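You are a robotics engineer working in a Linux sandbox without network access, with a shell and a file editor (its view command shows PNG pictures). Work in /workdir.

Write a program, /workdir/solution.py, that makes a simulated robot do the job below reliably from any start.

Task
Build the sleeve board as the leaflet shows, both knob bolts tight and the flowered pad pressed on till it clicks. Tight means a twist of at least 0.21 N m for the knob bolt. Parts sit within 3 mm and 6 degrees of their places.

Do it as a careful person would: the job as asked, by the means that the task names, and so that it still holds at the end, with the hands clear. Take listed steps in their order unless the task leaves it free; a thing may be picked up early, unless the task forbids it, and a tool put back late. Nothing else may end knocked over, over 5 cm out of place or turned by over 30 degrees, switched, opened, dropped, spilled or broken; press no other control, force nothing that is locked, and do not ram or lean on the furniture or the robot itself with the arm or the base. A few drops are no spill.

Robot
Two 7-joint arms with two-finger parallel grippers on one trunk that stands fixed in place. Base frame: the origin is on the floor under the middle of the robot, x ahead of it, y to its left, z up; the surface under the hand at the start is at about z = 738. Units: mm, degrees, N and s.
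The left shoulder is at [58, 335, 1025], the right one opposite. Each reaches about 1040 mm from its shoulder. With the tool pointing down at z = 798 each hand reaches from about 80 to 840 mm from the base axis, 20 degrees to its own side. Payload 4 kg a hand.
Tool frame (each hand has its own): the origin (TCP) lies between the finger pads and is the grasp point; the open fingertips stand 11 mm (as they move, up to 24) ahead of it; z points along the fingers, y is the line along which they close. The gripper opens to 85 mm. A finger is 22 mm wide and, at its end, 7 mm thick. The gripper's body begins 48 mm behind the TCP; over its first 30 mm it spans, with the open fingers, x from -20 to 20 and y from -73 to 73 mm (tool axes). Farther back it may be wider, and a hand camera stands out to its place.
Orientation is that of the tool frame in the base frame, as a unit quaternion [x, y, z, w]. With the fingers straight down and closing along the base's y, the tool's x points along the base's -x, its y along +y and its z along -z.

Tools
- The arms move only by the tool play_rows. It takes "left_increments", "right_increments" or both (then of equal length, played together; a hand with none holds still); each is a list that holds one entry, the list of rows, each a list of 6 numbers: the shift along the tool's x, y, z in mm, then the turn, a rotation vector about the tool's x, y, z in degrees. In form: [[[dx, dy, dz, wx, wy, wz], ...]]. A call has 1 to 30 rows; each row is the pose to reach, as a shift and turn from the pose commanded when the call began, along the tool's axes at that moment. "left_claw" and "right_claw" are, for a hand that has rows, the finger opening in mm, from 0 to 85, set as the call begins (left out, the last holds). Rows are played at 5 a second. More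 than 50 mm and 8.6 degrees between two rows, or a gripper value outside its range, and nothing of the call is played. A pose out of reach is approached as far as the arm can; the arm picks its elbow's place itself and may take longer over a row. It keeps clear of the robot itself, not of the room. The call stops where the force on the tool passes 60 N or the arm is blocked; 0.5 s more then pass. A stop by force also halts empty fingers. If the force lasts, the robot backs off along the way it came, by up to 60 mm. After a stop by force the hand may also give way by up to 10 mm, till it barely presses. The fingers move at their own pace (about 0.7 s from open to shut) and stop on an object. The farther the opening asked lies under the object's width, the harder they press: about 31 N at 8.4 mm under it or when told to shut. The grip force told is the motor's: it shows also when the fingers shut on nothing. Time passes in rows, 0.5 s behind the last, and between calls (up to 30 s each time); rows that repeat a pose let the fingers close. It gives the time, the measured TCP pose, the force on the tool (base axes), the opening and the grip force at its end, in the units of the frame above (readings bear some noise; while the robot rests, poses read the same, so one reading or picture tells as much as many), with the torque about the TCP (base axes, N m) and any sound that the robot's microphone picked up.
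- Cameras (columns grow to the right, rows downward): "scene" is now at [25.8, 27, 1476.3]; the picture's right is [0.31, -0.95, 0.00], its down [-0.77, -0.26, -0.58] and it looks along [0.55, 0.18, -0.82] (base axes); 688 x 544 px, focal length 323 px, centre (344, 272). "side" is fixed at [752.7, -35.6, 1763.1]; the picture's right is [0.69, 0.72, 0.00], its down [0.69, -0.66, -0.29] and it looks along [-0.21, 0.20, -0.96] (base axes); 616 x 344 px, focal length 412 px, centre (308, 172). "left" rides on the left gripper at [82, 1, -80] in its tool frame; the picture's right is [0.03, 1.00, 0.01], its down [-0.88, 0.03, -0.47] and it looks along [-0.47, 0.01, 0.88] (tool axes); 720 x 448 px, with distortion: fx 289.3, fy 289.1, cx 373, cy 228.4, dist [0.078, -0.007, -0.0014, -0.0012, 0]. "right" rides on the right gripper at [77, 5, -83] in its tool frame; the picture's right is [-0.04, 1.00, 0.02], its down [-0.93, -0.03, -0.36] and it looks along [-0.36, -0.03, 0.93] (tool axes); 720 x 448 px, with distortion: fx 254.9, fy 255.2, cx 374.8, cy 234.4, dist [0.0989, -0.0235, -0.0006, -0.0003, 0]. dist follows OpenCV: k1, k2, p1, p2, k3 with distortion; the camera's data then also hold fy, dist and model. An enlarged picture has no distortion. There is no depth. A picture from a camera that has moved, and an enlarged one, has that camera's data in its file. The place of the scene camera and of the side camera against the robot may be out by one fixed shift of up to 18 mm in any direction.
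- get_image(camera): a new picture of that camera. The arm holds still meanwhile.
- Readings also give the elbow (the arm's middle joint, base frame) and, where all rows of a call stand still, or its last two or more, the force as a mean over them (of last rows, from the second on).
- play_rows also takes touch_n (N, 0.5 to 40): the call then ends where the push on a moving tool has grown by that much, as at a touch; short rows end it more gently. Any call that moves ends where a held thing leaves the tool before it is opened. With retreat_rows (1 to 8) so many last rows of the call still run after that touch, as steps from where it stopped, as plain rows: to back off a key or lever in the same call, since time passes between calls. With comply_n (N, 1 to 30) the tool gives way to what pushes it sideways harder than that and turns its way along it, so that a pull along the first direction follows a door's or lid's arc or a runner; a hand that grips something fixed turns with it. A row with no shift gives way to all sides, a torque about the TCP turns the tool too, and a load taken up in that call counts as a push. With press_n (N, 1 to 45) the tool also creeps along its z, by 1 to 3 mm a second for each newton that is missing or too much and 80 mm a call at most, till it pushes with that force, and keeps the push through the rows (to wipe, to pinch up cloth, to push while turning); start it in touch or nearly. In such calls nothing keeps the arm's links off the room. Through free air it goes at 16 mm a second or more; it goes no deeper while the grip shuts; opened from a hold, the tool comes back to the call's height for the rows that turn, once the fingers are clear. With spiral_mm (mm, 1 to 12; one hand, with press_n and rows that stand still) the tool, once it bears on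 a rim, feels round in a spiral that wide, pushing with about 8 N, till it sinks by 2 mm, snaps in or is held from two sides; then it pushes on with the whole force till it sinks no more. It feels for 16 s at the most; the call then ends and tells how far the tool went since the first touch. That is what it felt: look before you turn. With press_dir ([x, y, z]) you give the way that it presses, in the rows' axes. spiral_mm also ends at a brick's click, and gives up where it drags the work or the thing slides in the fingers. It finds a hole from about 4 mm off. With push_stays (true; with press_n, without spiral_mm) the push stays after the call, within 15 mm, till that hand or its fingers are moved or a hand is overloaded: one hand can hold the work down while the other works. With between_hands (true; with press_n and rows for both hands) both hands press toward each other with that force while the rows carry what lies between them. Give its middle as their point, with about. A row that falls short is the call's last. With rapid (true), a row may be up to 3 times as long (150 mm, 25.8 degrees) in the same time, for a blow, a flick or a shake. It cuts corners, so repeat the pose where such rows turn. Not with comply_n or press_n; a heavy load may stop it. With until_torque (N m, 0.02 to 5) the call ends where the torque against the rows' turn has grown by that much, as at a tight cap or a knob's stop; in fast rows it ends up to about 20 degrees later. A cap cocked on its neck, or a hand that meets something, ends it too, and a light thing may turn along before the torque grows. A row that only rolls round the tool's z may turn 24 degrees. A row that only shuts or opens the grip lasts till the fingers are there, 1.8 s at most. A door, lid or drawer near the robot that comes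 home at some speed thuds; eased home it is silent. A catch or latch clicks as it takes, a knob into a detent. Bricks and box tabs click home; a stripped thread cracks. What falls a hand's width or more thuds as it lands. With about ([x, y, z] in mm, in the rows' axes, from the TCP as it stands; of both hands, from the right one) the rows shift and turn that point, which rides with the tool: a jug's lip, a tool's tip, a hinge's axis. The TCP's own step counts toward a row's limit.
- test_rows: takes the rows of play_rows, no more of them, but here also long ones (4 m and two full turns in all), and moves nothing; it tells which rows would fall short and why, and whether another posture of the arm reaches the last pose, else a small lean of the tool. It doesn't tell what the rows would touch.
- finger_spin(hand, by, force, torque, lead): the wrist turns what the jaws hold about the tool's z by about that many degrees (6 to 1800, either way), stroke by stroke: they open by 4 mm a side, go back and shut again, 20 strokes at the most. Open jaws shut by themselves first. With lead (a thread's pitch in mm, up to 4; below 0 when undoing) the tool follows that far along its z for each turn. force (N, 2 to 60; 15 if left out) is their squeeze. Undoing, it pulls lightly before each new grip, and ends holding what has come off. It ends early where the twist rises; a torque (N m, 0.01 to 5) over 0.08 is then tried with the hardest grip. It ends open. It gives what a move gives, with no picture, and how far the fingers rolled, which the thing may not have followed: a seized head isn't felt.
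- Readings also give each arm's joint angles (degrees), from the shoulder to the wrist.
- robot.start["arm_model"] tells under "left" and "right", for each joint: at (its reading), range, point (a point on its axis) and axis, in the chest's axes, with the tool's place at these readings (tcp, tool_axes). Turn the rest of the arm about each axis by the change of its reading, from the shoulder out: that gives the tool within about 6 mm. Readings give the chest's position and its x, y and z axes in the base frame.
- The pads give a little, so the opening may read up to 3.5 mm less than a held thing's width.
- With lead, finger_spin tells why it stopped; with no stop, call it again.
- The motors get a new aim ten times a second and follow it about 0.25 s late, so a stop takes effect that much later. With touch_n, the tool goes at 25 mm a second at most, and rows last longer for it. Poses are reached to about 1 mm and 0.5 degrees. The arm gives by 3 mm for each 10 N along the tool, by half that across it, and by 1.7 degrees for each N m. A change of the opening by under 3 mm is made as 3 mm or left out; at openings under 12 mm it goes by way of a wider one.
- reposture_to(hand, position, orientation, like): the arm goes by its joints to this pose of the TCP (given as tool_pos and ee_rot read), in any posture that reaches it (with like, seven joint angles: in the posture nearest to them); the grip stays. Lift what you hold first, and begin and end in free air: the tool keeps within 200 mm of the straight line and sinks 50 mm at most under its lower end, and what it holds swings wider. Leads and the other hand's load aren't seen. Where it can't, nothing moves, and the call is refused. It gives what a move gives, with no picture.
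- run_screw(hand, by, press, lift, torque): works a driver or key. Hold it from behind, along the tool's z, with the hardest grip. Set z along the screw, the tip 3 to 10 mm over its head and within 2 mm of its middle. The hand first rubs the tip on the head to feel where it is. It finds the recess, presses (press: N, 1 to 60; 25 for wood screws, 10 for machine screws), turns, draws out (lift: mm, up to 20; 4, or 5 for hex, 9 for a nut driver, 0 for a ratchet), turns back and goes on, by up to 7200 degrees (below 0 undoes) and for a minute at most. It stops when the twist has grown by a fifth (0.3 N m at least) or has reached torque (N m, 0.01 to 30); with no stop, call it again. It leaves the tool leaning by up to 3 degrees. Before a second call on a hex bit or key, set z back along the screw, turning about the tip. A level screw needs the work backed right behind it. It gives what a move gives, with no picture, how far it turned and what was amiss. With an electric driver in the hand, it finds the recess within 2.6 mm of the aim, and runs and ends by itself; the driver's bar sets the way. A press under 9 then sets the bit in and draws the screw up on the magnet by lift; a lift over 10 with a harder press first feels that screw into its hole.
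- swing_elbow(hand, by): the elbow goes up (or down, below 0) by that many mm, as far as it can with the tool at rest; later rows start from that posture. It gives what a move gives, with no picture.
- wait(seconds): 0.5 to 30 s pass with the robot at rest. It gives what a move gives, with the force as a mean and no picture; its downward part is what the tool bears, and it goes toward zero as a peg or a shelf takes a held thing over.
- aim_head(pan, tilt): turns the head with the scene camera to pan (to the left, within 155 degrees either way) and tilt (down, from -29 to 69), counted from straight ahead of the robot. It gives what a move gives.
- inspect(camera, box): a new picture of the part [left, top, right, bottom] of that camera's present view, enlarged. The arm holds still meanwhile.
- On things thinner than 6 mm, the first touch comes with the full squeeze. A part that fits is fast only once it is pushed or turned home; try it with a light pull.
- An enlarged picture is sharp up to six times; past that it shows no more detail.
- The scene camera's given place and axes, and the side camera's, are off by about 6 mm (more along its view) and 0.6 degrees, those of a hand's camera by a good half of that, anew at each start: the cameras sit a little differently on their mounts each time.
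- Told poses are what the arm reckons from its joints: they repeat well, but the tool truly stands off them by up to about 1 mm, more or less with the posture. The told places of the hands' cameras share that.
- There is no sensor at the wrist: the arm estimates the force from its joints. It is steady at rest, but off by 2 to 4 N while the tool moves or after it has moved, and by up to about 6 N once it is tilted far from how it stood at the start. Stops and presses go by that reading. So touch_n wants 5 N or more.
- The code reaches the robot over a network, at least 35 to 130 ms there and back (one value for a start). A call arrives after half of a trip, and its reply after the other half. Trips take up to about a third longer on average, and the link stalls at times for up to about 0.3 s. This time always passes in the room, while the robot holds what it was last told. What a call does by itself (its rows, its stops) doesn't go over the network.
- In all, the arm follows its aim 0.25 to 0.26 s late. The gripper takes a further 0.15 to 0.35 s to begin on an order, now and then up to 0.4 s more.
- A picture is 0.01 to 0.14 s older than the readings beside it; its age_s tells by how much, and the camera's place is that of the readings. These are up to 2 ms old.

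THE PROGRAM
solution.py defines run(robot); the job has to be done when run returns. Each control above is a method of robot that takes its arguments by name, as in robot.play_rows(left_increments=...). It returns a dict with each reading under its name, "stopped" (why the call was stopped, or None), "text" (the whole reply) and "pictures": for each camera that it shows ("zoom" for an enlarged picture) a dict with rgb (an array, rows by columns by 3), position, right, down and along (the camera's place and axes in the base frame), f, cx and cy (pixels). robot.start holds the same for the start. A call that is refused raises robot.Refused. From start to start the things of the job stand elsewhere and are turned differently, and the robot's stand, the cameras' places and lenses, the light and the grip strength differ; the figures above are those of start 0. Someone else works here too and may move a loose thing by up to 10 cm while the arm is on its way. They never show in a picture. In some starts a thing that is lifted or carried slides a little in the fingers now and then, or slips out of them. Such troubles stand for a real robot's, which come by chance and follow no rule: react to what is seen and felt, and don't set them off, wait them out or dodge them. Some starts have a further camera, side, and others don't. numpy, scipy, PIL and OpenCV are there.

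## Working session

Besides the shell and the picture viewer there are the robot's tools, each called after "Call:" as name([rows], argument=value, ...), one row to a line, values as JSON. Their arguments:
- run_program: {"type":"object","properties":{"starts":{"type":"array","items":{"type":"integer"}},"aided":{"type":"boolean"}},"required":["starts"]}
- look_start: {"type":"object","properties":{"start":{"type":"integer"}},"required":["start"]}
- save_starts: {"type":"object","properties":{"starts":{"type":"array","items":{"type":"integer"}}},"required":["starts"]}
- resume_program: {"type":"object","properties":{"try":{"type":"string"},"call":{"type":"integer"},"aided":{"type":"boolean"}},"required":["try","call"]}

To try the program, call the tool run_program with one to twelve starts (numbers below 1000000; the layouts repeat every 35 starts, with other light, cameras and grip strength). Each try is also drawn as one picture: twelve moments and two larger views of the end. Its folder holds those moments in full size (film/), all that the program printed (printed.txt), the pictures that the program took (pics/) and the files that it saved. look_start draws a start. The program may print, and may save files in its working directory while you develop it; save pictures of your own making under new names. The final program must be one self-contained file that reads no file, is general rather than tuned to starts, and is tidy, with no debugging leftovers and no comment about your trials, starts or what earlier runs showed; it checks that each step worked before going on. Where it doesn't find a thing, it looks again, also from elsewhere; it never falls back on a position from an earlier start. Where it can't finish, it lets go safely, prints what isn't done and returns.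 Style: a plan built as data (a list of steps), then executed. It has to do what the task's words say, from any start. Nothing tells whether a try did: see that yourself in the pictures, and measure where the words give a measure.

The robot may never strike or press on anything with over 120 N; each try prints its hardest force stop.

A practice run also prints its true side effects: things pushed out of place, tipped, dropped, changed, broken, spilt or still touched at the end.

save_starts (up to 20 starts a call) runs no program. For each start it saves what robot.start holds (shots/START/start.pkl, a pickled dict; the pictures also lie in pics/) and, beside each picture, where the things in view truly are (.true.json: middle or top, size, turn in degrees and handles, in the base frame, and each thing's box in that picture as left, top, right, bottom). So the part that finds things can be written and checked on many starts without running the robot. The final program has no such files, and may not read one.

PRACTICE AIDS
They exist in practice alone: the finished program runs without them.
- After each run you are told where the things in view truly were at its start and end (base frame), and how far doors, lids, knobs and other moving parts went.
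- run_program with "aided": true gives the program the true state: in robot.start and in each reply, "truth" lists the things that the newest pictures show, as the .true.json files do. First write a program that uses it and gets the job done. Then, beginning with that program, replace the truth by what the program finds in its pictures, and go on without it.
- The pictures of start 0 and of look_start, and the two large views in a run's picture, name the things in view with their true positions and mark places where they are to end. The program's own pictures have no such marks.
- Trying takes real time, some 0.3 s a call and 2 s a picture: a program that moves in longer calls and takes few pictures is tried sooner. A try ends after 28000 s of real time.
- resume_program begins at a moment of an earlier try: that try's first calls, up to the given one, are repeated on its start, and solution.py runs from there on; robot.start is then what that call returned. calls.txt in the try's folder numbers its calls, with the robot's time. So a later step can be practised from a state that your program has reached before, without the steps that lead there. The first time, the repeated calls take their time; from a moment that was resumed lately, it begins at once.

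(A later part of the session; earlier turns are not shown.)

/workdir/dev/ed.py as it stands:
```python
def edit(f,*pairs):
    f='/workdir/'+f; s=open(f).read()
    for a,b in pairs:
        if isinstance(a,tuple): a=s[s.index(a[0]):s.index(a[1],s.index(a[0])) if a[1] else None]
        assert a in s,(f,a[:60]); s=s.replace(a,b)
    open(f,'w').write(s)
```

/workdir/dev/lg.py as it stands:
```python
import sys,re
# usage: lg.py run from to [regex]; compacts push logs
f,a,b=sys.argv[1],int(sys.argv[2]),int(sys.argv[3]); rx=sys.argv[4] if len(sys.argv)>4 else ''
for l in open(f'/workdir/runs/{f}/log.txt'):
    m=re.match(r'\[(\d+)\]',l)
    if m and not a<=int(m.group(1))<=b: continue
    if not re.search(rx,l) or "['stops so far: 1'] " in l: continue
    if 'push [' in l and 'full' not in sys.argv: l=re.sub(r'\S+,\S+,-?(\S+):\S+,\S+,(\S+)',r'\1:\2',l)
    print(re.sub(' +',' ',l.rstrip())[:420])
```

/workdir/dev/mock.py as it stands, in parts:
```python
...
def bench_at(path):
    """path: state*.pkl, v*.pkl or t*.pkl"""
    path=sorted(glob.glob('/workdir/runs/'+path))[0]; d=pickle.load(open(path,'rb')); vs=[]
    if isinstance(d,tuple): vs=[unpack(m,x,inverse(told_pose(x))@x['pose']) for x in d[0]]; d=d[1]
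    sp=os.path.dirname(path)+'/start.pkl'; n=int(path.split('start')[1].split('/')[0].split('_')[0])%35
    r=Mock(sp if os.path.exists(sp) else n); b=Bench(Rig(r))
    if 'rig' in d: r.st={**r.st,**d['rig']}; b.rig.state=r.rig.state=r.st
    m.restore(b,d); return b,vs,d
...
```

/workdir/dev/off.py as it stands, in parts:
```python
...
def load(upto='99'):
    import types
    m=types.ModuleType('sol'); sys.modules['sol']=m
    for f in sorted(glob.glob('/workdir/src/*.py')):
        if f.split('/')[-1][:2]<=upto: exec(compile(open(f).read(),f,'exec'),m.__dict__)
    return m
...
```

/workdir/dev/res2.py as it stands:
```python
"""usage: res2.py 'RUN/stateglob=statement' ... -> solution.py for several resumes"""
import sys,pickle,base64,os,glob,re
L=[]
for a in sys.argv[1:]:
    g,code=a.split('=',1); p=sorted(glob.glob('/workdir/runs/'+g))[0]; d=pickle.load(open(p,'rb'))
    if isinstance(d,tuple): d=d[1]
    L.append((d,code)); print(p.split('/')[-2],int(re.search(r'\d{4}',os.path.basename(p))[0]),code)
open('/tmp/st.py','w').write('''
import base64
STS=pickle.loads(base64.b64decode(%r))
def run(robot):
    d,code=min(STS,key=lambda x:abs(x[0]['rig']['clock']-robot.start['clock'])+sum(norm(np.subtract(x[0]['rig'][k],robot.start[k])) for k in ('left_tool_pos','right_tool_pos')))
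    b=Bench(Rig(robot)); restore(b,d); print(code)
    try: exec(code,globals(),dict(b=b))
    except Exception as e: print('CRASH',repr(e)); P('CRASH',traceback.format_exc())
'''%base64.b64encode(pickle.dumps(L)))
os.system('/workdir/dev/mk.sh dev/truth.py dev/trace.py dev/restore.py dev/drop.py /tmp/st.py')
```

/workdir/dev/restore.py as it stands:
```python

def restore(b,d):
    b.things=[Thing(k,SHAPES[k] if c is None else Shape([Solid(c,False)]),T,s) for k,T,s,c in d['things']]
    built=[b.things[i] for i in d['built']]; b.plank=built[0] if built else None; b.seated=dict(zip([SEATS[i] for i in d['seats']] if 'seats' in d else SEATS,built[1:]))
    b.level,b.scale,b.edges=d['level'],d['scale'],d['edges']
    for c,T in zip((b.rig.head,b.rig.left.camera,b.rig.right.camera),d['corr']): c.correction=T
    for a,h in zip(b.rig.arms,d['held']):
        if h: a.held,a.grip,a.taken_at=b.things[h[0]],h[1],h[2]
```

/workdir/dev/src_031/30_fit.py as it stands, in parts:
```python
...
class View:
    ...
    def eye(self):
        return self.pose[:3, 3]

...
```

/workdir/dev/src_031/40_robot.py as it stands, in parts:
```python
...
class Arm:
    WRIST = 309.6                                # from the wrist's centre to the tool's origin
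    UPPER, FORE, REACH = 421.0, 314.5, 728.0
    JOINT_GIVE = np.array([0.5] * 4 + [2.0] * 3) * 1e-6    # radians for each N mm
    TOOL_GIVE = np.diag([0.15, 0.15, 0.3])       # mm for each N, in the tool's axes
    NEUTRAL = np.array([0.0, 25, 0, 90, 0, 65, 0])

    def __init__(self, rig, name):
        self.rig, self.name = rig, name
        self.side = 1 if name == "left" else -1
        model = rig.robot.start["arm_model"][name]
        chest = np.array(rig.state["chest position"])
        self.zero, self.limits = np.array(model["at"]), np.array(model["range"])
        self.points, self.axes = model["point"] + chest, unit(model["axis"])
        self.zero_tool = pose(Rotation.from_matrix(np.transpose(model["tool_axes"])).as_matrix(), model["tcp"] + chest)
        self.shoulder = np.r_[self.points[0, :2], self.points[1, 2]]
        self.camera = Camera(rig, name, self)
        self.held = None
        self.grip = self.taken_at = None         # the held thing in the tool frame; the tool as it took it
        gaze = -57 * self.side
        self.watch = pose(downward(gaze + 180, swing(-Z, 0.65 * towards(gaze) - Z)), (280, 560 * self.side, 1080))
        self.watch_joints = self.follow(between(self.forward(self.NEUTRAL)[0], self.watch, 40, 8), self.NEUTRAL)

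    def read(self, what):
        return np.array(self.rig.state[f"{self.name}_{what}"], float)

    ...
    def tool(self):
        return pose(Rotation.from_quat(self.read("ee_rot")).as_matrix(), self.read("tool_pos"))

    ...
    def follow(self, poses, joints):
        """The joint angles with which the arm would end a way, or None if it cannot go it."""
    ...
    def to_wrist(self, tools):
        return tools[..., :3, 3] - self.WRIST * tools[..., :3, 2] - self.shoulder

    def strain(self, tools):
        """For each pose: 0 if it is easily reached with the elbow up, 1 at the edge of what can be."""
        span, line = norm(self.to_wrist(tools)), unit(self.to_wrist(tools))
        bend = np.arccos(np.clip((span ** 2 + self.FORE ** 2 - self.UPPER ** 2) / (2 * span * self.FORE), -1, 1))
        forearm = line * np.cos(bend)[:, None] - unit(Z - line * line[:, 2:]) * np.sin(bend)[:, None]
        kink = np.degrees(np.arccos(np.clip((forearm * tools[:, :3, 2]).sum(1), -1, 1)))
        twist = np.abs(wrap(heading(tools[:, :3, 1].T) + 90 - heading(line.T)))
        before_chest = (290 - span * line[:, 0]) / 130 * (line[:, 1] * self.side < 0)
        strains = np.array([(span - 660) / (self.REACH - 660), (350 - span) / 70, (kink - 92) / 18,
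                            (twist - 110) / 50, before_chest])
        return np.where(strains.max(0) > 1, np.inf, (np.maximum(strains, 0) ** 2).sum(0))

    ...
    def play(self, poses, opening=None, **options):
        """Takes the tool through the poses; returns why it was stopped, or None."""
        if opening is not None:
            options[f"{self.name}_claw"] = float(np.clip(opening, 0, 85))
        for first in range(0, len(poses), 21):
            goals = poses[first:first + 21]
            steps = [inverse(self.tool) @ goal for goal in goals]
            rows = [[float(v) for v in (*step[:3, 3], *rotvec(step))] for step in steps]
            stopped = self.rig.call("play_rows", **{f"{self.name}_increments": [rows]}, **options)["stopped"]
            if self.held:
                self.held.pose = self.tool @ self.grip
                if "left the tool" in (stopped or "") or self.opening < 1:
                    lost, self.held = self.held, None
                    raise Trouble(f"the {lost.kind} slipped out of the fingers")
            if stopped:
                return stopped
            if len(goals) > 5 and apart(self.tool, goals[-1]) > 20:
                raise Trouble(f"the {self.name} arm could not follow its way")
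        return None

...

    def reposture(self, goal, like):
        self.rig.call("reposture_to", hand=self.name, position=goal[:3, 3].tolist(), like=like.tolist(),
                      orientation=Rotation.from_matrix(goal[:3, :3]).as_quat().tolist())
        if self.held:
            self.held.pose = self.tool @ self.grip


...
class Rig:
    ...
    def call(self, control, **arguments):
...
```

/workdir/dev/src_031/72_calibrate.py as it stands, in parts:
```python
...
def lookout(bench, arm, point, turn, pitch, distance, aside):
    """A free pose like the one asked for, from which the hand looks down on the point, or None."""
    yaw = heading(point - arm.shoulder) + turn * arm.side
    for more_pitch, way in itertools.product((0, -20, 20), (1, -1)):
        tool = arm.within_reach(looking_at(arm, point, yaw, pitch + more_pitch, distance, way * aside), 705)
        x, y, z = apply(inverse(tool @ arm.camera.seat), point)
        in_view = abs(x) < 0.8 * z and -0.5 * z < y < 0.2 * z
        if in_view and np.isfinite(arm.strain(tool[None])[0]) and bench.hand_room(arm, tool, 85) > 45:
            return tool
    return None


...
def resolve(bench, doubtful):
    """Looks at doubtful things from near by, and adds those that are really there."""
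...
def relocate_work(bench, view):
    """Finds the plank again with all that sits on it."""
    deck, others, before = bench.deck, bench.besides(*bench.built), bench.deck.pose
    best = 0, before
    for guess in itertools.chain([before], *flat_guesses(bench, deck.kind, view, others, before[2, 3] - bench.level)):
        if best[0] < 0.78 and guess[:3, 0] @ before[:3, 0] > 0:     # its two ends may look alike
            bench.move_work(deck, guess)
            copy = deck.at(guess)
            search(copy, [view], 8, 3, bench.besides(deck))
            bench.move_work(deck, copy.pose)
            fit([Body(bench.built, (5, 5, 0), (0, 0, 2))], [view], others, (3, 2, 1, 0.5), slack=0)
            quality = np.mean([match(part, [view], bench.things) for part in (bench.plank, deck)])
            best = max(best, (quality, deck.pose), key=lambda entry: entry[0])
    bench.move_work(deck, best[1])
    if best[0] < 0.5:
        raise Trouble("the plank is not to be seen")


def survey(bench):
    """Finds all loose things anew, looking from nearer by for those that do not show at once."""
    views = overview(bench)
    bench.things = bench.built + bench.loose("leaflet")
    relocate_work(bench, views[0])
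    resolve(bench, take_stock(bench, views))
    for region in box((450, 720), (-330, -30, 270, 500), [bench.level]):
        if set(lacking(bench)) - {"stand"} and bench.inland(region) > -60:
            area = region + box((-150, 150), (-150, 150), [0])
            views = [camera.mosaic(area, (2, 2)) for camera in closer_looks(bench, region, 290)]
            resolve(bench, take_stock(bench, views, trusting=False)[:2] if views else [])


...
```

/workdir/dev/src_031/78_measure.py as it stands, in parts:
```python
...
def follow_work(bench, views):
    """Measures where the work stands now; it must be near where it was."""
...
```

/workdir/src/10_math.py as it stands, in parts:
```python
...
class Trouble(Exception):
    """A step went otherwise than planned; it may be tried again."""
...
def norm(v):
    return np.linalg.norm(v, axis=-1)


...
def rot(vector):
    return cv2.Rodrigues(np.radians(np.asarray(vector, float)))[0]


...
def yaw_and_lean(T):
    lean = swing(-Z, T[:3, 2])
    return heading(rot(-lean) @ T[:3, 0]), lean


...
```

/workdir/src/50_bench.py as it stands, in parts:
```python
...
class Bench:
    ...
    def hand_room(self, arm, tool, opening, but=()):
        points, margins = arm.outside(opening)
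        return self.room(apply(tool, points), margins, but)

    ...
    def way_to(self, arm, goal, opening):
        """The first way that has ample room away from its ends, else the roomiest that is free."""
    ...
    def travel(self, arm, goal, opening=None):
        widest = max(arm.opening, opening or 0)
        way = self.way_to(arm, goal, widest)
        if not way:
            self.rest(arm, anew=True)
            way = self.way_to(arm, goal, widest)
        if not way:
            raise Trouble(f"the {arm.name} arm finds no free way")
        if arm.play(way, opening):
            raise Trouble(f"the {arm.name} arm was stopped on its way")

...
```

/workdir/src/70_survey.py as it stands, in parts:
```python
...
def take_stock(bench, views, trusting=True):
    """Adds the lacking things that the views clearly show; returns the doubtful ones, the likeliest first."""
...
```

```bash
cd /workdir; sed -n 44,50p runs/044_start194/calls.txt | cut -c1-300; ls runs/044_start194 | head -30; cp runs/031_start194/start.pkl runs/044_start194/; cp runs/031_start193/start.pkl runs/042_start193/; cat > /tmp/a.py <<'EOF'
from mock import *
b,vs,d=bench_at('044_start194/t0047*')
a=b.rig.right
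print(a.tool.round(2), yaw_and_lean(a.tool), a.joints, a.limits, a.to_wrist(a.tool), a.to_wrist(a.tool)+a.shoulder, a.read('elbow'), a.strain(a.tool[None]))
EOF
dev/py /tmp/a.py; grep -h "out of reach" runs/0[23]*/log.txt | sed 's/[0-9.]\+/N/g' | sort | uniq -c | sort -rn | cut -c1-250 | head -20; cat dev/trace.py
```

```text
44 87.6 s play_rows
45 87.7 s inspect
46 90.9 s play_rows
47 91.0 s inspect
48 94.1 s play_rows
49 94.2 s inspect
50 97.5 s play_rows
calls.txt
f0011_bolt.jpg
film
film.png
log.txt
pics
printed.txt
solution.py
start.pkl
state0003_11.pkl
stock0043.pkl
stock0070.pkl
stock0097.pkl
stock0124.pkl
stock0151.pkl
stock0178.pkl
stock0205.pkl
stock0232.pkl
stock0259.pkl
t0020.pkl
t0047.pkl
t0074.pkl
t0101.pkl
t0128.pkl
t0155.pkl
t0182.pkl
t0209.pkl
t0236.pkl
t0263.pkl
v0011.pkl
[[   0.84   -0.11    0.53  422.7 ]
 [  -0.09   -0.99   -0.07 -125.2 ]
 [   0.53    0.01   -0.85  881.1 ]
 [   0.      0.      0.      1.  ]] (np.float64(-6.207436356900234), array([ -4.29, -31.99,   0.  ])) [ 99.8  39.   75.  131.9 -58.1  18.    9.6] [[-175.  175.]
 [-126.  126.]
 [-175.  175.]
 [   2.  145.]
 [-175.  175.]
 [-117.  117.]
 [-175.  175.]] [198.86 226.69 118.17] [ 258.86 -103.21 1142.87] [  23.9  -62.1 1348. ] [0.63]
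      6 [N]   ! play_rows ["left hand out of reach, approached as far as the arm can: row N (row N: the arm would meet the robot's body; short by N mm and N degrees)"]

# ---- dev tracing
import pickle,time,sys,traceback
np.set_printoptions(precision=2,suppress=True,linewidth=250)
class DEV: n=0; rig=None; truth={}; log=None; bench=None; pics=0; keep=True
_LOG=open('log.txt','w')
def P(*a): print('[%d]'%DEV.n,*a,flush=True,file=_LOG)
def show(t): return '%s%s y%.1f t%.1f'%(t.kind,t.centre.round(1),heading(t.pose[:3,2 if t.lies else 0]),t.tilt)
def pack(v): return dict(rgb=cv2.imencode('.png',v.rgb)[1],f=v.f,cx=v.middle[0]+.5,cy=v.middle[1]+.5,position=v.told[:3,3],right=v.told[:3,0],down=v.told[:3,1],along=v.told[:3,2],pose=v.pose,slack=v.slack,hands=[(h.pose,[s.corners for s in h.shape.solids]) for h in v.hands])
def state(b,**k): return dict(**k,rig={k:v for k,v in b.rig.state.items() if k!='pictures'},seats=[SEATS.index(s) for s in b.seated],things=[(t.kind,t.pose,t.scale,t.shape.solids[0].corners if t.kind=='leaflet' else None) for t in b.things],built=[b.things.index(t) for t in b.built],level=b.level,scale=b.scale,edges=b.edges,corr=[c.correction for c in (b.rig.head,b.rig.left.camera,b.rig.right.camera)],held=[(b.things.index(a.held),a.grip,a.taken_at,a.opening) if a.held else None for a in b.rig.arms])
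def true_of(t):
    c=[x for x in DEV.truth if KINDS.get(x['name'])==t.kind]
    if not c: return ''
    x=min(c,key=lambda x:norm(x['centre']-t.centre)); return ' true%s y%d t%d'%([int(a) for a in x['centre']],x['yaw'],x['tilt'])
def wrapf(name,owner=None):
    def deco(w):
        if owner is None and name not in globals(): return
        f=getattr(owner,name) if owner else globals()[name]
        g=lambda *a,**k:w(f,*a,**k)
        if owner: setattr(owner,name,g)
        else: globals()[name]=g
    return deco
@wrapf('call',Rig)
def _(f,self,control,**k):
    DEV.n+=1; DEV.rig=self; r=f(self,control,**k)
    if 'truth' in r: DEV.truth=r['truth']
    if control=='inspect': DEV.pics+=1
    if control not in('inspect','get_image'):
        ex=[l for l in r['text'].split('\n') if l and not l.startswith(('left_','right_','chest','head pan','clock','left joints','right joints','stops so far')) and 'mean' not in l]
        if ex: P('  !',control,ex)
        if DEV.log is not None:
            a,p0=DEV.log[0]; DEV.log.append('%.1f,%.1f,%.1f:%.0f,%.0f,%.0f'%(*(a.tool[:3,3]-p0),*a.force))
    return r
@wrapf('__init__',Bench)
def _(f,self,rig): f(self,rig); DEV.bench=self; pickle.dump(dict(rig.robot.start),open('start.pkl','wb'))
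@wrapf('travel',Bench)
def _(f,b,arm,goal,*a):
    if not b.way_to(arm,goal,max(arm.opening,*a,0)): P('NOWAY',arm.name); pickle.dump(state(b,goal=goal,arm=arm.name),open('way%04d.pkl'%DEV.n,'wb'))
    return f(b,arm,goal,*a)
@wrapf('__init__',Trouble)
def _(f,self,*a): f(self,*a); P('TROUBLE',*a,'|',*[x.name for x in traceback.extract_stack()[4:-2] if x.name[0] not in '_<' and x.name not in('run','execute','g')],*[round(a.opening,1) for a in DEV.rig.arms]); pickle.dump(state(DEV.bench),open('t%04d.pkl'%DEV.n,'wb'))
@wrapf('push')
def _(f,arm,*a,**k):
    DEV.log=[(arm,arm.tool[:3,3])]; F=arm.force
    try: return f(arm,*a,**k)
    finally: P('  push',np.array(a),F,' '.join(DEV.log[1:])); DEV.log=None
@wrapf('take_stock')
def _(f,b,views,*a,**kw):
    pickle.dump(([pack(v) for v in views],state(b)),open('stock%04d.pkl'%DEV.n,'wb')); k=len(b.things)
    r=f(b,views,*a,**kw); P('stock',*map(show,b.things[k:]),'| lacking',lacking(b),len(r)); return r
@wrapf('__iter__',RodSearch)
def _(f,self):
    for t,s in f(self): P('   rod %.2f'%s,show(t)); yield t,s
@wrapf('views_of')
def _(f,b,*a):
    vs=f(b,*a)
    if DEV.keep: pickle.dump(([pack(v) for v in vs],state(b),DEV.truth),open('v%04d.pkl'%DEV.n,'wb'))
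    return vs
@wrapf('match')
def _(f,thing,views,others=()):
    r=f(thing,views,others); who=sys._getframe(2).f_code.co_name
    who=sys._getframe(3).f_code.co_name if who=='borne_out' else who*(who=='calibrate_hand')
    if who in('locate','measure_grip','measure_seated') and thing.kind!='plank' or who=='calibrate_hand' and len(views)>1:
        P(' ',who,show(thing),true_of(thing),'m%.2f'%r,*['%.2f'%f(thing,[v],others) for v in views],*(['s%.4f z%.1f'%(thing.scale,thing.pose[2,3])] if who[0]=='c' else []))
        ims=[]
        for v in views:
            im=v.rgb.copy()
            for t in {thing,*(DEV.bench.built if DEV.bench else [])}:
                for a,b in v.project(v.contour(t,others)[0]): im[int(round(b)),int(round(a))]=(0,255,0) if t is thing else (0,200,255)
            ims.append(np.pad(im[:544,:,::-1],((0,max(0,544-im.shape[0])),(0,0),(0,0))))
        if ims: cv2.imwrite('f%04d_%s.jpg'%(DEV.n,thing.kind),np.hstack(ims),[cv2.IMWRITE_JPEG_QUALITY,92])
    return r
@wrapf('measure_grip')
def _(f,bench,arm,*a):
    g=arm.grip.copy(); p=bench.plank.pose.copy()
    try: return f(bench,arm,*a)
    finally: P('   grip change',arm.grip[:3,3]-g[:3,3],rotvec(arm.grip@inverse(g)),'plank',bench.plank.pose[:3,3]-p[:3,3],'open',arm.opening)
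@wrapf('measure_seated')
def _(f,*a):
    r=f(*a); p=a[0].seated[a[1]]; P('   seated',r,apply(inverse(a[0].on_work(a[1].x,a[1].home)),p.pose[:3,3])); return r
@wrapf('press')
def _(f,*a):
    r=f(*a); P('   pressed %.1f'%r); return r
@wrapf('pick')
def _(f,bench,thing,*a,**k):
    t=f(bench,thing,*a,**k)
    if not t: P('nopick',thing.kind); return t
    P('picked',thing.kind,t.arm.name,'cost %.1f lean %.0f open %.1f of %.1f'%(t.cost,norm(yaw_and_lean(t.grasp.tool)[1]),t.arm.opening,t.grasp.width),'F',t.arm.read('gripper_force'),k or ''); return t
if 'PLAN' in globals():
    def traced(i,step,f):
        def g(b,*a):
            P('STEP',i,step.text,'cpu %.0f'%time.process_time()); pickle.dump(state(b),open('state%04d_%02d.pkl'%(DEV.n,i),'wb'))
            try: return f(b,*a)
            except Trouble: raise
            except Exception: P('CRASH',traceback.format_exc()); raise
        return g
    @wrapf('recover')
    def _(f,b):
        P('RECOVER')
        try: return f(b)
        except Trouble: raise
        except Exception: P('CRASH',traceback.format_exc()); raise
    @wrapf('run')
    def _(f,robot):
        try: f(robot)
        except Exception as e: print('CRASH',repr(e)); P('CRASH',traceback.format_exc())
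        P('END cpu %.0f pics %d'%(time.process_time(),DEV.pics))
    for i,step in enumerate(PLAN): step.action=traced(i,step,step.action)
```

```bash
cd /workdir; grep -H "out of reach" runs/0[23]*/log.txt | cut -c1-250; cat > /tmp/a.py <<'EOF'
from mock import *
b,vs,d=bench_at('044_start194/stock0043*')
a=b.rig.right
print(a.joints,a.watch_joints.round(),a.read('elbow'))
def elbow(a,q):
    R,p=np.eye(3),np.zeros(3)
    for i,(point,axis,angle) in enumerate(zip(a.points,a.axes,q-a.zero)):
        pt=R@point+p
        if i==3: return pt
        R=R@rot(axis*angle); p=pt-R@point
print(elbow(a,a.joints))
for turn in (-35,-10,-70,35,10,70):
    tool=lookout(b,a,np.array([427.7,-203.5,739.9]),turn,35,220,-0.38*220*np.sign(turn))
    if tool is None: print(turn,None); continue
    way=b.way_to(a,tool,85)
    q=a.follow(way,a.joints)
    print(turn,tool[:3,3].round(),yaw_and_lean(tool),len(way),q.round(),elbow(a,q).round(),(a.to_wrist(tool)+a.shoulder).round(),a.strain(tool[None]))
EOF
dev/py /tmp/a.py
```

```text
runs/031_start191/log.txt:[955]   ! play_rows ["left hand out of reach, approached as far as the arm can: row 1 (row 1: the arm would meet the robot's body; short by 13.0 mm and 5.0 degrees)"]
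runs/031_start191/log.txt:[958]   ! play_rows ["left hand out of reach, approached as far as the arm can: row 1 (row 1: the arm would meet the robot's body; short by 25.0 mm and 0.0 degrees)"]
runs/031_start191/log.txt:[959]   ! play_rows ["left hand out of reach, approached as far as the arm can: row 1 (row 1: the arm would meet the robot's body; short by 7.0 mm and 0.0 degrees)"]
runs/031_start191/log.txt:[1083]   ! play_rows ["left hand out of reach, approached as far as the arm can: row 1 (row 1: the arm would meet the robot's body; short by 11.0 mm and 4.0 degrees)"]
runs/031_start191/log.txt:[1086]   ! play_rows ["left hand out of reach, approached as far as the arm can: row 1 (row 1: the arm would meet the robot's body; short by 30.0 mm and 0.0 degrees)"]
runs/031_start191/log.txt:[1087]   ! play_rows ["left hand out of reach, approached as far as the arm can: row 1 (row 1: the arm would meet the robot's body; short by 8.0 mm and 0.0 degrees)"]
[-34.   15.4  47.8  96.  -31.8  99.9 -37.5] [-44.  14.  35.  96. -30.  98. -41.] [ 152.  -401.1 1428.9]
[ 152.15 -401.06 1429.14]
-35 [ 459. -280.  848.] (np.float64(53.97084329264312), array([ 28.31, -20.59,   0.  ])) 25 [-19.  28.  -1. 131. -78.  33. 143.] [ 247. -399. 1395.] [ 355. -423. 1101.] [0.21]
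-10 [ 378. -120.  848.] (np.float64(28.97084329264312), array([  7.27, -13.12,   0.  ])) 24 [ 39.  20.   6. 130.  -4.  15.  -1.] [ 175. -242. 1420.] [ 308. -159. 1147.] [0.23]
-70 [ 330. -242.  841.] (np.float64(88.97084329264311), array([34.99, -0.63,  0.  ])) 31 [-23.  28.  -6. 136. -53.  40. 155.] [ 239. -412. 1396.] [ 327. -419. 1094.] [0.74]
35 [416. -99. 841.] (np.float64(-16.029156707356883), array([ -9.66, -33.64,   0.  ])) 25 [ 92.  39.  50. 128.  18.  11. -86.] [  60.  -60. 1348.] [ 246.  -50. 1094.] [0.66]
10 [ 435. -273.  856.] (np.float64(8.970843292643117), array([  2.34, -14.82,   0.  ])) 22 [ 18.  19.  12. 130. -15.  17.  15.] [ 192. -294. 1423.] [ 356. -286. 1155.] [0.12]
70 [ 346. -214.  848.] (np.float64(-51.029156707356876), array([-27.21, -22.01,   0.  ])) 20 [  46.   29.  -12.  131.   56.   50. -156.] [ 205. -188. 1393.] [ 234.  -76. 1101.] [1.01]
```

```bash
cd /workdir; cat > /tmp/a.py <<'EOF'
import pickle,glob,numpy as np
L=[]
for p in glob.glob('runs/02[89]_*/[vt]*.pkl')+glob.glob('runs/03[01]_*/[vt]*.pkl'):
    d=pickle.load(open(p,'rb'))
    if isinstance(d,tuple): d=d[1]
    for s in('left','right'):
        e=np.array(d['rig'][s+'_elbow']); L.append((np.hypot(*e[:2]).round(),p,s,e.round().tolist(),np.round(d['rig'][s+'_joint angles']).tolist()))
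L.sort()
seen=set()
for l in L[:200]:
    k=l[1].split('/')[1],l[2]
    if k not in seen: print(*l); seen.add(k)
EOF
time python3 /tmp/a.py; df -h /workdir | tail -1; du -sh runs
```

```text
105.0 runs/030_start181/v0178.pkl left [105.0, 2.0, 1284.0] [84.0, 51.0, 66.0, 107.0, -41.0, 26.0, -20.0]
106.0 runs/031_start194/v0090.pkl right [106.0, -4.0, 1287.0] [84.0, 51.0, 68.0, 106.0, -54.0, 63.0, -24.0]
111.0 runs/030_start181/v0613.pkl right [104.0, -38.0, 1325.0] [83.0, 44.0, 34.0, 111.0, 28.0, 37.0, -118.0]
129.0 runs/028_start154/v0598.pkl left [128.0, -19.0, 1250.0] [80.0, 57.0, 13.0, 58.0, 5.0, 77.0, -129.0]
144.0 runs/031_start188/v0313.pkl left [144.0, 5.0, 1279.0] [76.0, 52.0, 21.0, 67.0, -18.0, 63.0, -100.0]
162.0 runs/031_start194/v0272.pkl left [151.0, 58.0, 1333.0] [73.0, 42.0, 29.0, 93.0, -25.0, 52.0, -94.0]
165.0 runs/030_start186/v0755.pkl left [159.0, 45.0, 1319.0] [72.0, 46.0, 5.0, 81.0, 18.0, 43.0, -65.0]
201.0 runs/031_start190/v0299.pkl left [193.0, 57.0, 1316.0] [65.0, 46.0, 23.0, 79.0, -19.0, 59.0, -98.0]
212.0 runs/028_start134/v0624.pkl right [212.0, -1.0, 1238.0] [66.0, 59.0, 6.0, 51.0, 53.0, 60.0, 87.0]
217.0 runs/031_start188/v1214.pkl right [213.0, -41.0, 1289.0] [64.0, 50.0, 60.0, 102.0, -51.0, 24.0, 0.0]
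220.0 runs/031_start193/v0139.pkl left [220.0, 6.0, 1241.0] [65.0, 59.0, 4.0, 48.0, -3.0, 73.0, -107.0]
224.0 runs/030_start183/v0595.pkl left [214.0, 67.0, 1315.0] [61.0, 46.0, 6.0, 85.0, 61.0, 74.0, 52.0]
237.0 runs/030_start185/v0143.pkl left [230.0, 58.0, 1297.0] [59.0, 50.0, -6.0, 68.0, 5.0, 63.0, -110.0]
240.0 runs/028_start157/v0430.pkl right [238.0, -33.0, 1264.0] [60.0, 55.0, 29.0, 61.0, -8.0, 42.0, -33.0]
243.0 runs/031_start191/v0148.pkl right [243.0, -12.0, 1232.0] [61.0, 60.0, 11.0, 51.0, -25.0, 65.0, -105.0]
245.0 runs/031_start191/v0551.pkl left [244.0, 17.0, 1237.0] [60.0, 59.0, 15.0, 65.0, 29.0, 29.0, -66.0]
249.0 runs/028_start131/v0454.pkl left [248.0, 25.0, 1245.0] [59.0, 58.0, 6.0, 50.0, -5.0, 72.0, -114.0]
252.0 runs/030_start183/v0534.pkl right [240.0, -77.0, 1309.0] [56.0, 48.0, -6.0, 64.0, 50.0, 67.0, 83.0]
257.0 runs/030_start175/v0141.pkl left [183.0, 180.0, 1398.0] [52.0, 27.0, 34.0, 124.0, -26.0, 36.0, -91.0]
259.0 runs/031_start193/v0595.pkl right [257.0, -30.0, 1245.0] [58.0, 59.0, -21.0, 42.0, 60.0, 76.0, 92.0]
264.0 runs/028_start131/v0293.pkl right [257.0, -62.0, 1282.0] [55.0, 52.0, 6.0, 58.0, 1.0, 55.0, -24.0]
268.0 runs/030_start184/v0244.pkl left [245.0, 108.0, 1331.0] [51.0, 43.0, -2.0, 84.0, 2.0, 52.0, -114.0]
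272.0 runs/028_start136/v0471.pkl right [269.0, -36.0, 1241.0] [56.0, 59.0, 3.0, 41.0, -3.0, 80.0, -108.0]
281.0 runs/028_start154/v0529.pkl right [265.0, -93.0, 1306.0] [50.0, 48.0, 12.0, 64.0, -10.0, 68.0, -98.0]
289.0 runs/031_start190/v0541.pkl right [273.0, -96.0, 1302.0] [49.0, 48.0, 17.0, 63.0, -14.0, 70.0, -95.0]
294.0 runs/028_start134/v0239.pkl left [291.0, 42.0, 1226.0] [52.0, 61.0, 14.0, 46.0, -12.0, 74.0, -102.0]
299.0 runs/030_start184/v0307.pkl right [287.0, -85.0, 1281.0] [48.0, 52.0, 12.0, 59.0, -9.0, 70.0, -98.0]
306.0 runs/030_start175/v0335.pkl right [294.0, -84.0, 1273.0] [47.0, 54.0, -5.0, 57.0, 15.0, 56.0, -38.0]
/dev/vda        252G   12G   71G  14% /
9.3G	runs
real	0m6.976s
user	0m0.605s
sys	0m0.913s
```

```bash
cd /workdir; cat > /tmp/e.py <<'EOF'
import sys; sys.path.insert(0,'/workdir/dev')
from ed import edit
edit('src/40_robot.py',
('''        gaze = -57 * self.side''','''        self.balked = []                         # poses that it set out for and did not get to
        gaze = -57 * self.side'''),
('''        return np.where(strains.max(0) > 1, np.inf, (np.maximum(strains, 0) ** 2).sum(0))''',
'''        balks = sum((norm((tools - T)[:, :2, 3]) < 60) & (norm((tools - T)[:, :3, 0]) < 0.45) for T in self.balked)
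        return np.where(strains.max(0) > 1, np.inf, (np.maximum(strains, 0) ** 2).sum(0)) + self.BALK * balks'''),
('''    NEUTRAL = ''','''    BALK = 3.0                                   # the strain that counts for a pose like one that was not reached
    NEUTRAL = '''),
('''                raise Trouble(f"the {self.name} arm could not follow its way")''',
'''                self.balked.append(poses[-1])
                raise Trouble(f"the {self.name} arm could not follow its way")'''),
('''    def reposture(self, goal, like):''','''    def free_elbow(self):
        """Swings the elbow up if it has drifted in towards the head."""
        if norm(self.read("elbow")[:2]) < 170:
            self.rig.call("swing_elbow", hand=self.name, by=120)

    def reposture(self, goal, like):'''),
)
edit('src/50_bench.py',
('''        if not way:
            raise Trouble(f"the {arm.name} arm finds no free way")
        if arm.play(way, opening):
            raise Trouble(f"the {arm.name} arm was stopped on its way")
''','''        if not way or arm.play(way, opening):
            arm.balked.append(goal)
            raise Trouble(f"the {arm.name} arm was stopped" if way else f"the {arm.name} arm finds no free way")
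        arm.free_elbow()
'''))
edit('src/72_calibrate.py',
('np.isfinite(arm.strain(tool[None])[0]) and bench.hand_room(arm, tool, 85) > 45','arm.strain(tool[None])[0] < arm.BALK and bench.hand_room(arm, tool, 85) > 45'))
EOF
python3 /tmp/e.py; cat dev/around.py; ls runs/042_start193 | head -40
```

```text
from mock import *
rows=[]
for a in sys.argv[1:]:
    p,c=a.split('@'); c=np.array(c.split(','),float)
    b,vs,d=bench_at(p); ims=[]
    for v in (vs+vs)[:3]:
        q=v.project(c[:3]); k=420/(2*c[3]/v.pixel_size(c[:3]))
        ims.append(cv2.warpAffine(np.ascontiguousarray(v.rgb[...,::-1]),np.c_[np.eye(2)*k,210-k*q],(420,420)))
    rows.append(np.hstack(ims))
cv2.imwrite('/tmp/o.png',np.vstack(rows))
calls.txt
f0007_board.jpg
f0045_bolt.jpg
f0051_board.jpg
f0088_bolt.jpg
f0095_board.jpg
film
film.png
log.txt
pics
printed.txt
solution.py
start.pkl
state0003_07.pkl
state0045_07.pkl
state0088_07.pkl
stock0039.pkl
stock0082.pkl
t0015.pkl
t0060.pkl
t0104.pkl
t0127.pkl
t0147.pkl
t0167.pkl
t0187.pkl
t0207.pkl
t0227.pkl
t0247.pkl
v0007.pkl
v0051.pkl
v0095.pkl
```

```bash
cd /workdir; cat > /tmp/e.py <<'EOF'
import sys; sys.path.insert(0,'/workdir/dev')
from ed import edit
edit('src/72_calibrate.py',
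('''    """Finds the plank again with all that sits on it."""''','''    """Finds the plank again with all that sits on it; False if it is not to be seen."""'''),
('''    best = 0, before
''','''    best = 0.5, before
'''),
('''    if best[0] < 0.5:
        raise Trouble("the plank is not to be seen")
''','''    return best[0] > 0.5
'''),
('''    relocate_work(bench, views[0])
    resolve(bench, take_stock(bench, views))
''','''    in_sight = relocate_work(bench, views[0])
    doubtful = take_stock(bench, views)
    if not in_sight:     # a dropped part, known only now, may cover it
        follow_work(bench, views)
    resolve(bench, doubtful)
'''))
EOF
python3 /tmp/e.py; python3 dev/smoke.py 1 | tail -5; grep -c CRASH /tmp/smoke/log.txt;  python3 dev/res2.py '042_start193/t0104*=only(b,BOARD)' '031_start194/state*_11*=drops(b,BOLTS[1],6,2)' '031_start194/state*_02*=only(b,LOWER_DOWELS[0],False)'; grep -n "" runs/042_start193/calls.txt | sed -n '380,386p;485,489p'; dev/py -c "
import pickle;print(pickle.load(open('runs/042_start193/t0104.pkl','rb'))['rig']['clock'])"
```

```text
The sleeve board is built.
0
042_start193 104 only(b,BOARD)
031_start194 612 drops(b,BOLTS[1],6,2)
031_start194 87 only(b,LOWER_DOWELS[0],False)
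380:380 494.5 s play_rows
381:381 495.4 s play_rows
382:382 496.2 s play_rows
383:383 497.8 s play_rows
384:384 497.8 s get_image
385:385 497.9 s get_image
386:386 498.0 s get_image
485:485 679.1 s play_rows
486:486 680.5 s play_rows
487:487 681.3 s play_rows
488:488 682.9 s play_rows
489:489 687.9 s play_rows
681.3
```

Call:
resume_program(try="042_start193", call=487)

```text
start 193: the program ran to its end; ended at 695 s after 26 calls; force stops 0; side effects: none; picture: runs/045_start193/film.png
truly, at the start (base frame, mm): base plank middle [554.0, 152.0, 750.0], turned -98.0 degrees; riser block middle [668.0, 439.0, 771.0], turned 94.0 degrees; tapered board middle [688.0, 87.0, 753.0], turned -88.0 degrees; dowel middle [336.0, 76.0, 761.0], turned 130.0 degrees; dowel middle [390.0, -132.0, 761.0], turned 25.0 degrees; dowel middle [358.0, -259.0, 761.0], turned 63.0 degrees; dowel middle [589.0, -191.0, 761.0], turned 156.0 degrees; washer middle [488.0, -159.0, 784.0], turned -102.0 degrees; washer middle [474.0, -227.0, 784.0], turned -107.0 degrees; flowered pad middle [435.0, 215.0, 750.0], turned -106.0 degrees; knob bolt middle [393.0, -189.0, 767.0], turned -154.0 degrees; knob bolt middle [396.0, -21.0, 751.0], turned 159.0 degrees; hardware stand middle [481.0, -193.0, 765.0], turned -102.0 degrees
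truly, at the end (base frame, mm): base plank middle [554.0, 152.0, 750.0], turned -99.0 degrees; riser block middle [566.0, 233.0, 788.0], turned -98.0 degrees; tapered board middle [556.0, 151.0, 830.0], turned -97.0 degrees; dowel middle [571.0, 269.0, 811.0], turned 37.0 degrees; dowel middle [558.0, 176.0, 811.0], turned 157.0 degrees; washer middle [488.0, -159.0, 784.0], turned -102.0 degrees; washer middle [474.0, -227.0, 784.0], turned -107.0 degrees; flowered pad middle [435.0, 215.0, 750.0], turned -106.0 degrees; knob bolt middle [393.0, -189.0, 767.0], turned -155.0 degrees; knob bolt middle [395.0, -23.0, 751.0], turned -147.0 degrees
only(b,BOARD)
CRASH Trouble('the work is not where it was seen')
```

Call:
resume_program(try="031_start194", call=612)

```text
start 194: the program ran to its end; ended at 1470 s after 390 calls; force stops 0; side effects: none; picture: runs/046_start194/film.png
truly, at the start (base frame, mm): base plank middle [550.0, -59.0, 740.0], turned -86.0 degrees; riser block middle [436.0, 278.0, 760.0], turned 151.0 degrees; tapered board middle [683.0, 66.0, 743.0], turned -67.0 degrees; dowel middle [350.0, -84.0, 751.0], turned 4.0 degrees; dowel middle [683.0, -442.0, 751.0], turned 140.0 degrees; dowel middle [574.0, -253.0, 751.0], turned 82.0 degrees; dowel middle [383.0, -27.0, 768.0], turned 129.0 degrees; washer middle [569.0, -339.0, 773.0], turned -50.0 degrees; washer middle [585.0, -403.0, 773.0], turned -79.0 degrees; flowered pad middle [387.0, 63.0, 740.0], turned -93.0 degrees; knob bolt middle [439.0, -302.0, 741.0], turned -16.0 degrees; knob bolt middle [452.0, -160.0, 741.0], turned 174.0 degrees; hardware stand middle [577.0, -371.0, 755.0], turned -76.0 degrees
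truly, at the end (base frame, mm): base plank middle [550.0, -59.0, 740.0], turned -86.0 degrees; riser block middle [544.0, 21.0, 777.0], turned -86.0 degrees; tapered board middle [550.0, -58.0, 817.0], turned -86.0 degrees; dowel middle [542.0, 55.0, 799.0], turned 5.0 degrees; washer middle [569.0, -339.0, 773.0], turned -50.0 degrees; washer middle [546.0, 87.0, 822.0], turned -51.0 degrees; flowered pad middle [387.0, 63.0, 740.0], turned -93.0 degrees; knob bolt middle [700.0, 356.0, 741.0], turned -50.0 degrees; knob bolt middle [429.0, -16.0, 741.0], turned 3.0 degrees
drops(b,BOLTS[1],6,2)
put the second knob bolt in: DROP
put the second knob bolt in: the washer is not in its place
put the second knob bolt in: DROP
put the second knob bolt in: DROP
put the second knob bolt in: DROP
put the second knob bolt in: DROP
put the second knob bolt in: DROP
put the second knob bolt in: Seat(kind='washer', x=60, mouth=98, caught=103, release=97, home=94)
put the second knob bolt in: Seat(kind='washer', x=60, mouth=98, caught=103, release=97, home=94)
put the second knob bolt in: Seat(kind='washer', x=60, mouth=98, caught=103, release=97, home=94)
pending 1
```

Call:
resume_program(try="031_start194", call=87)

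```text
start 194: the program ran to its end; ended at 241 s after 61 calls; force stops 0; side effects: none; picture: runs/047_start194/film.png
truly, at the start (base frame, mm): base plank middle [550.0, -59.0, 740.0], turned -86.0 degrees; riser block middle [436.0, 278.0, 760.0], turned 151.0 degrees; tapered board middle [683.0, 66.0, 743.0], turned -67.0 degrees; dowel middle [350.0, -84.0, 751.0], turned 4.0 degrees; dowel middle [683.0, -442.0, 751.0], turned 140.0 degrees; dowel middle [574.0, -253.0, 751.0], turned 82.0 degrees; dowel middle [383.0, -27.0, 768.0], turned 129.0 degrees; washer middle [569.0, -339.0, 773.0], turned -50.0 degrees; washer middle [585.0, -403.0, 773.0], turned -79.0 degrees; flowered pad middle [387.0, 63.0, 740.0], turned -93.0 degrees; knob bolt middle [439.0, -302.0, 741.0], turned -16.0 degrees; knob bolt middle [452.0, -160.0, 741.0], turned 174.0 degrees; hardware stand middle [577.0, -371.0, 755.0], turned -76.0 degrees
truly, at the end (base frame, mm): base plank middle [550.0, -59.0, 740.0], turned -86.0 degrees; riser block middle [436.0, 278.0, 760.0], turned 151.0 degrees; tapered board middle [683.0, 66.0, 743.0], turned -67.0 degrees; dowel middle [350.0, -84.0, 751.0], turned 4.0 degrees; dowel middle [542.0, 55.0, 755.0], turned 136.0 degrees; dowel middle [574.0, -253.0, 751.0], turned 82.0 degrees; dowel middle [383.0, -27.0, 768.0], turned 129.0 degrees; washer middle [569.0, -339.0, 773.0], turned -50.0 degrees; washer middle [585.0, -403.0, 773.0], turned -79.0 degrees; flowered pad middle [387.0, 63.0, 740.0], turned -93.0 degrees; knob bolt middle [439.0, -302.0, 741.0], turned -16.0 degrees; knob bolt middle [452.0, -160.0, 741.0], turned 174.0 degrees
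only(b,LOWER_DOWELS[0],False)
pending 0
```

```bash
cd /workdir; dev/py dev/lg.py 045_start193 0 140 | cut -c1-300 | head -12; echo; dev/py dev/lg.py 046_start194 0 80 | cut -c1-260; echo; dev/py dev/lg.py 047_start194 0 30 | cut -c1-260; grep -c swing runs/047_start194/calls.txt; cp runs/031_start194/start.pkl runs/046_start194/; cp runs/031_start193/start.pkl runs/045_start193/; dev/py dev/around.py '045_start193/stock*@556,151,800,230'
```

```text
[3] RECOVER
[26] rod 0.92 washer[ 490. -159.6 785.3] y-0.0 t2.7
[26] rod 0.85 washer[ 475. -227.9 785.8] y-0.1 t4.4
[26] rod 0.70 bolt[396.2 -23. 750.7] y-23.0 t82.5
[26] rod 0.59 bolt[ 394.6 -189.4 767.4] y7.9 t61.4
[26] stock board[557.4 151.1 830.3] y-96.9 t0.5 stand[ 482.4 -193.7 761.7] y-102.2 t0.2 pad[435.9 215.2 750.2] y-106.1 t0.1 washer[ 490. -159.6 784.1] y-0.0 t0.0 washer[ 475. -227.9 784.1] y0.0 t0.0 bolt[396.2 -23. 750.8] y-23.0 t82.2 bolt[ 394.6 -189.4 767.4] y7.9 t61.4 | lacking [] 0
[26] TROUBLE the work is not where it was seen | only recover survey follow_work 85.0 85.0
[26] CRASH Traceback (most recent call last):
 File "solution.py", line 2570, in run
 try: exec(code,globals(),dict(b=b))
 ~~~~^^^^^^^^^^^^^^^^^^^^^^^^^^
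 File "<string>", line 1, in <module>

[3] STEP 11 put the second knob bolt in cpu 0
[11] locate bolt[ 451.9 -161.2 740.4] y-74.8 t82.2 m0.73 0.52 0.63 0.93
[17] picked bolt right cost 0.7 lean 40 open 28.0 of 27.5 F 34.1 {'makeshift': True}
[18] dropping bolt[429.5 -59.1 819.2] y-90.2 t81.8
[20] TROUBLE DROP | drops only bring fetch lay_aside set_down travel 41.6 85.0
[20] RECOVER
[43] rod 0.83 bolt[ 430.1 -121.6 781.3] y39.5 t179.9
[43] stock stand[ 577.3 -372.5 751. ] y-75.6 t0.2 pad[387.9 63.2 739.9] y-92.7 t0.0 bolt[ 430.1 -121.6 781.3] y39.5 t179.9 | lacking [] 0
[48] measure_seated washer[544.7 32.1 825.6] y4.7 t0.0 m0.10 0.02 0.12 0.14
[48] seated False [-4.51 0.57 3.88]
[51] measure_seated washer[543.4 27.9 821.9] y4.7 t0.0 m0.07 0.08 0.05 0.07
[51] seated False [-0.7 -0.85 0.13]
[51] TROUBLE the washer is not in its place | drops only recover confirm_seated 85.0 85.0
[51] RECOVER
[75] rod 0.87 washer[ 568.9 -340. 773.9] y0.0 t2.4
[75] rod 0.82 bolt[ 429.7 -121.3 781.5] y-19.8 t179.7
[75] stock stand[ 576.9 -371.9 751. ] y-75.6 t0.2 pad[387.7 63. 739.9] y-92.7 t0.0 washer[ 568.9 -340. 772.4] y-0.0 t0.0 bolt[ 429.7 -121.3 781.5] y-19.8 t179.7 | lacking [] 0
[75] STEP 11 put the second knob bolt in cpu 52
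[80] locate bolt[ 429. -120.9 783.1] y-24.9 t179.0 m0.82 0.85 0.76 0.86
 File "solution.py", line 2524, in g
 try: return f(b,*a)
 ~^^^^^^
 File "solution.py", line 2215, in bring
 if not any(try_entering(bench, arm, seat, widening) for widening in (1, -1.3, 1.8, -2.2)):
 ~~~^^^^^^^^^^^^^^^^^^^^^^^^^^^^^^^^^^^^^^^^^^^^^^^^^^^^^^^^^^^^^^^^^^^^^^^^^^^^^^^
 File "solution.py", line 2215, in <genexpr>
 if not any(try_entering(bench, arm, seat, widening) for widening in (1, -1.3, 1.8, -2.2)):
 ~~~~~~~~~~~~^^^^^^^^^^^^^^^^^^^^^^^^^^^^
 File "solution.py", line 2187, in try_entering
 off = (bench.seated[WASHERS[BOLTS.index(seat)]].pose - bench.on_work(seat.x, 0))[:3, 3] * (1, 1, 0)
 ~~~~~~~~~~~~^^^^^^^^^^^^^^^^^^^^^^^^^^^^
KeyError: Seat(kind='washer', x=60, mouth=98, caught=103, release=97, home=94)

 File "solution.py", line 2524, in g
 try: return f(b,*a)
 ~^^^^^^
 File "solution.py", line 2215, in bring
 if not any(try_entering(bench, arm, seat, widening) for widening in (1, -1.3, 1.8, -2.2)):
 ~~~^^^^^^^^^^^^^^^^^^^^^^^^^^^^^^^^^^^^^^^^^^^^^^^^^^^^^^^^^^^^^^^^^^^^^^^^^^^^^^^
 File "solution.py", line 2215, in <genexpr>
 if not any(try_entering(bench, arm, seat, widening) for widening in (1, -1.3, 1.8, -2.2)):
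 ~~~~~~~~~~~~^^^^^^^^^^^^^^^^^^^^^^^^^^^^
 File "solution.py", line 2187, in try_entering
 off = (bench.seated[WASHERS[BOLTS.index(seat)]].pose - bench.on_work(seat.x, 0))[:3, 3] * (1, 1, 0)
 ~~~~~~~~~~~~^^^^^^^^^^^^^^^^^^^^^^^^^^^^
KeyError: Seat(kind='washer', x=60, mouth=98, caught=103, release=97, home=94)

 File "solution.py", line 2524, in g
 try: return f(b,*a)
 ~^^^^^^
 File "solution.py", line 2215, in bring
 if not any(try_entering(bench, arm, seat, widening) for widening in (1, -1.3, 1.8, -2.2)):
 ~~~^^^^^^^^^^^^^^^^^^^^^^^^^^^^^^^^^^^^^^^^^^^^^^^^^^^^^^^^^^^^^^^^^^^^^^^^^^^^^^^
 File "solution.py", line 2215, in <genexpr>
 if not any(try_entering(bench, arm, seat, widening) for widening in (1, -1.3, 1.8, -2.2)):
 ~~~~~~~~~~~~^^^^^^^^^^^^^^^^^^^^^^^^^^^^
 File "solution.py", line 2187, in try_entering
 off = (bench.seated[WASHERS[BOLTS.index(seat)]].pose - bench.on_work(seat.x, 0))[:3, 3] * (1, 1, 0)
 ~~~~~~~~~~~~^^^^^^^^^^^^^^^^^^^^^^^^^^^^
KeyError: Seat(kind='washer', x=60, mouth=98, caught=103, release=97, home=94)


[3] STEP 2 press the first dowel into the plank cpu 0
[7] locate dowel[ 683.1 -442. 750.3] y-12.5 t0.0 m0.96 0.92 0.94 1.00
[12] picked dowel right cost 0.0 lean 0 open 11.2 of 11.4 F 34.3
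[17] measure_grip dowel[542.4 53.7 790.4] y-12.5 t1.1 m0.91 0.96 0.86
[17] grip change [ 0.08 0.09 -0.21] [ 0.27 -1.09 -0.12] plank [-0.55 0.23 0. ] open 11.2
[20] measure_grip dowel[542.4 54.4 774.4] y-12.3 t0.4 m0.92 0.83 1.00
[20] grip change [-0.02 -0.09 -0.18] [-0.06 -0.12 -0.15] plank [-0.15 0.09 0. ] open 11.2
[29] push [10.66 18. ] [ 0.7 -1. -1.1] 2.2:-1 3.2:-1 4.7:-1 6.4:-1 7.5:1 9.6:-0 10.3:-1 10.3:-1
0
```

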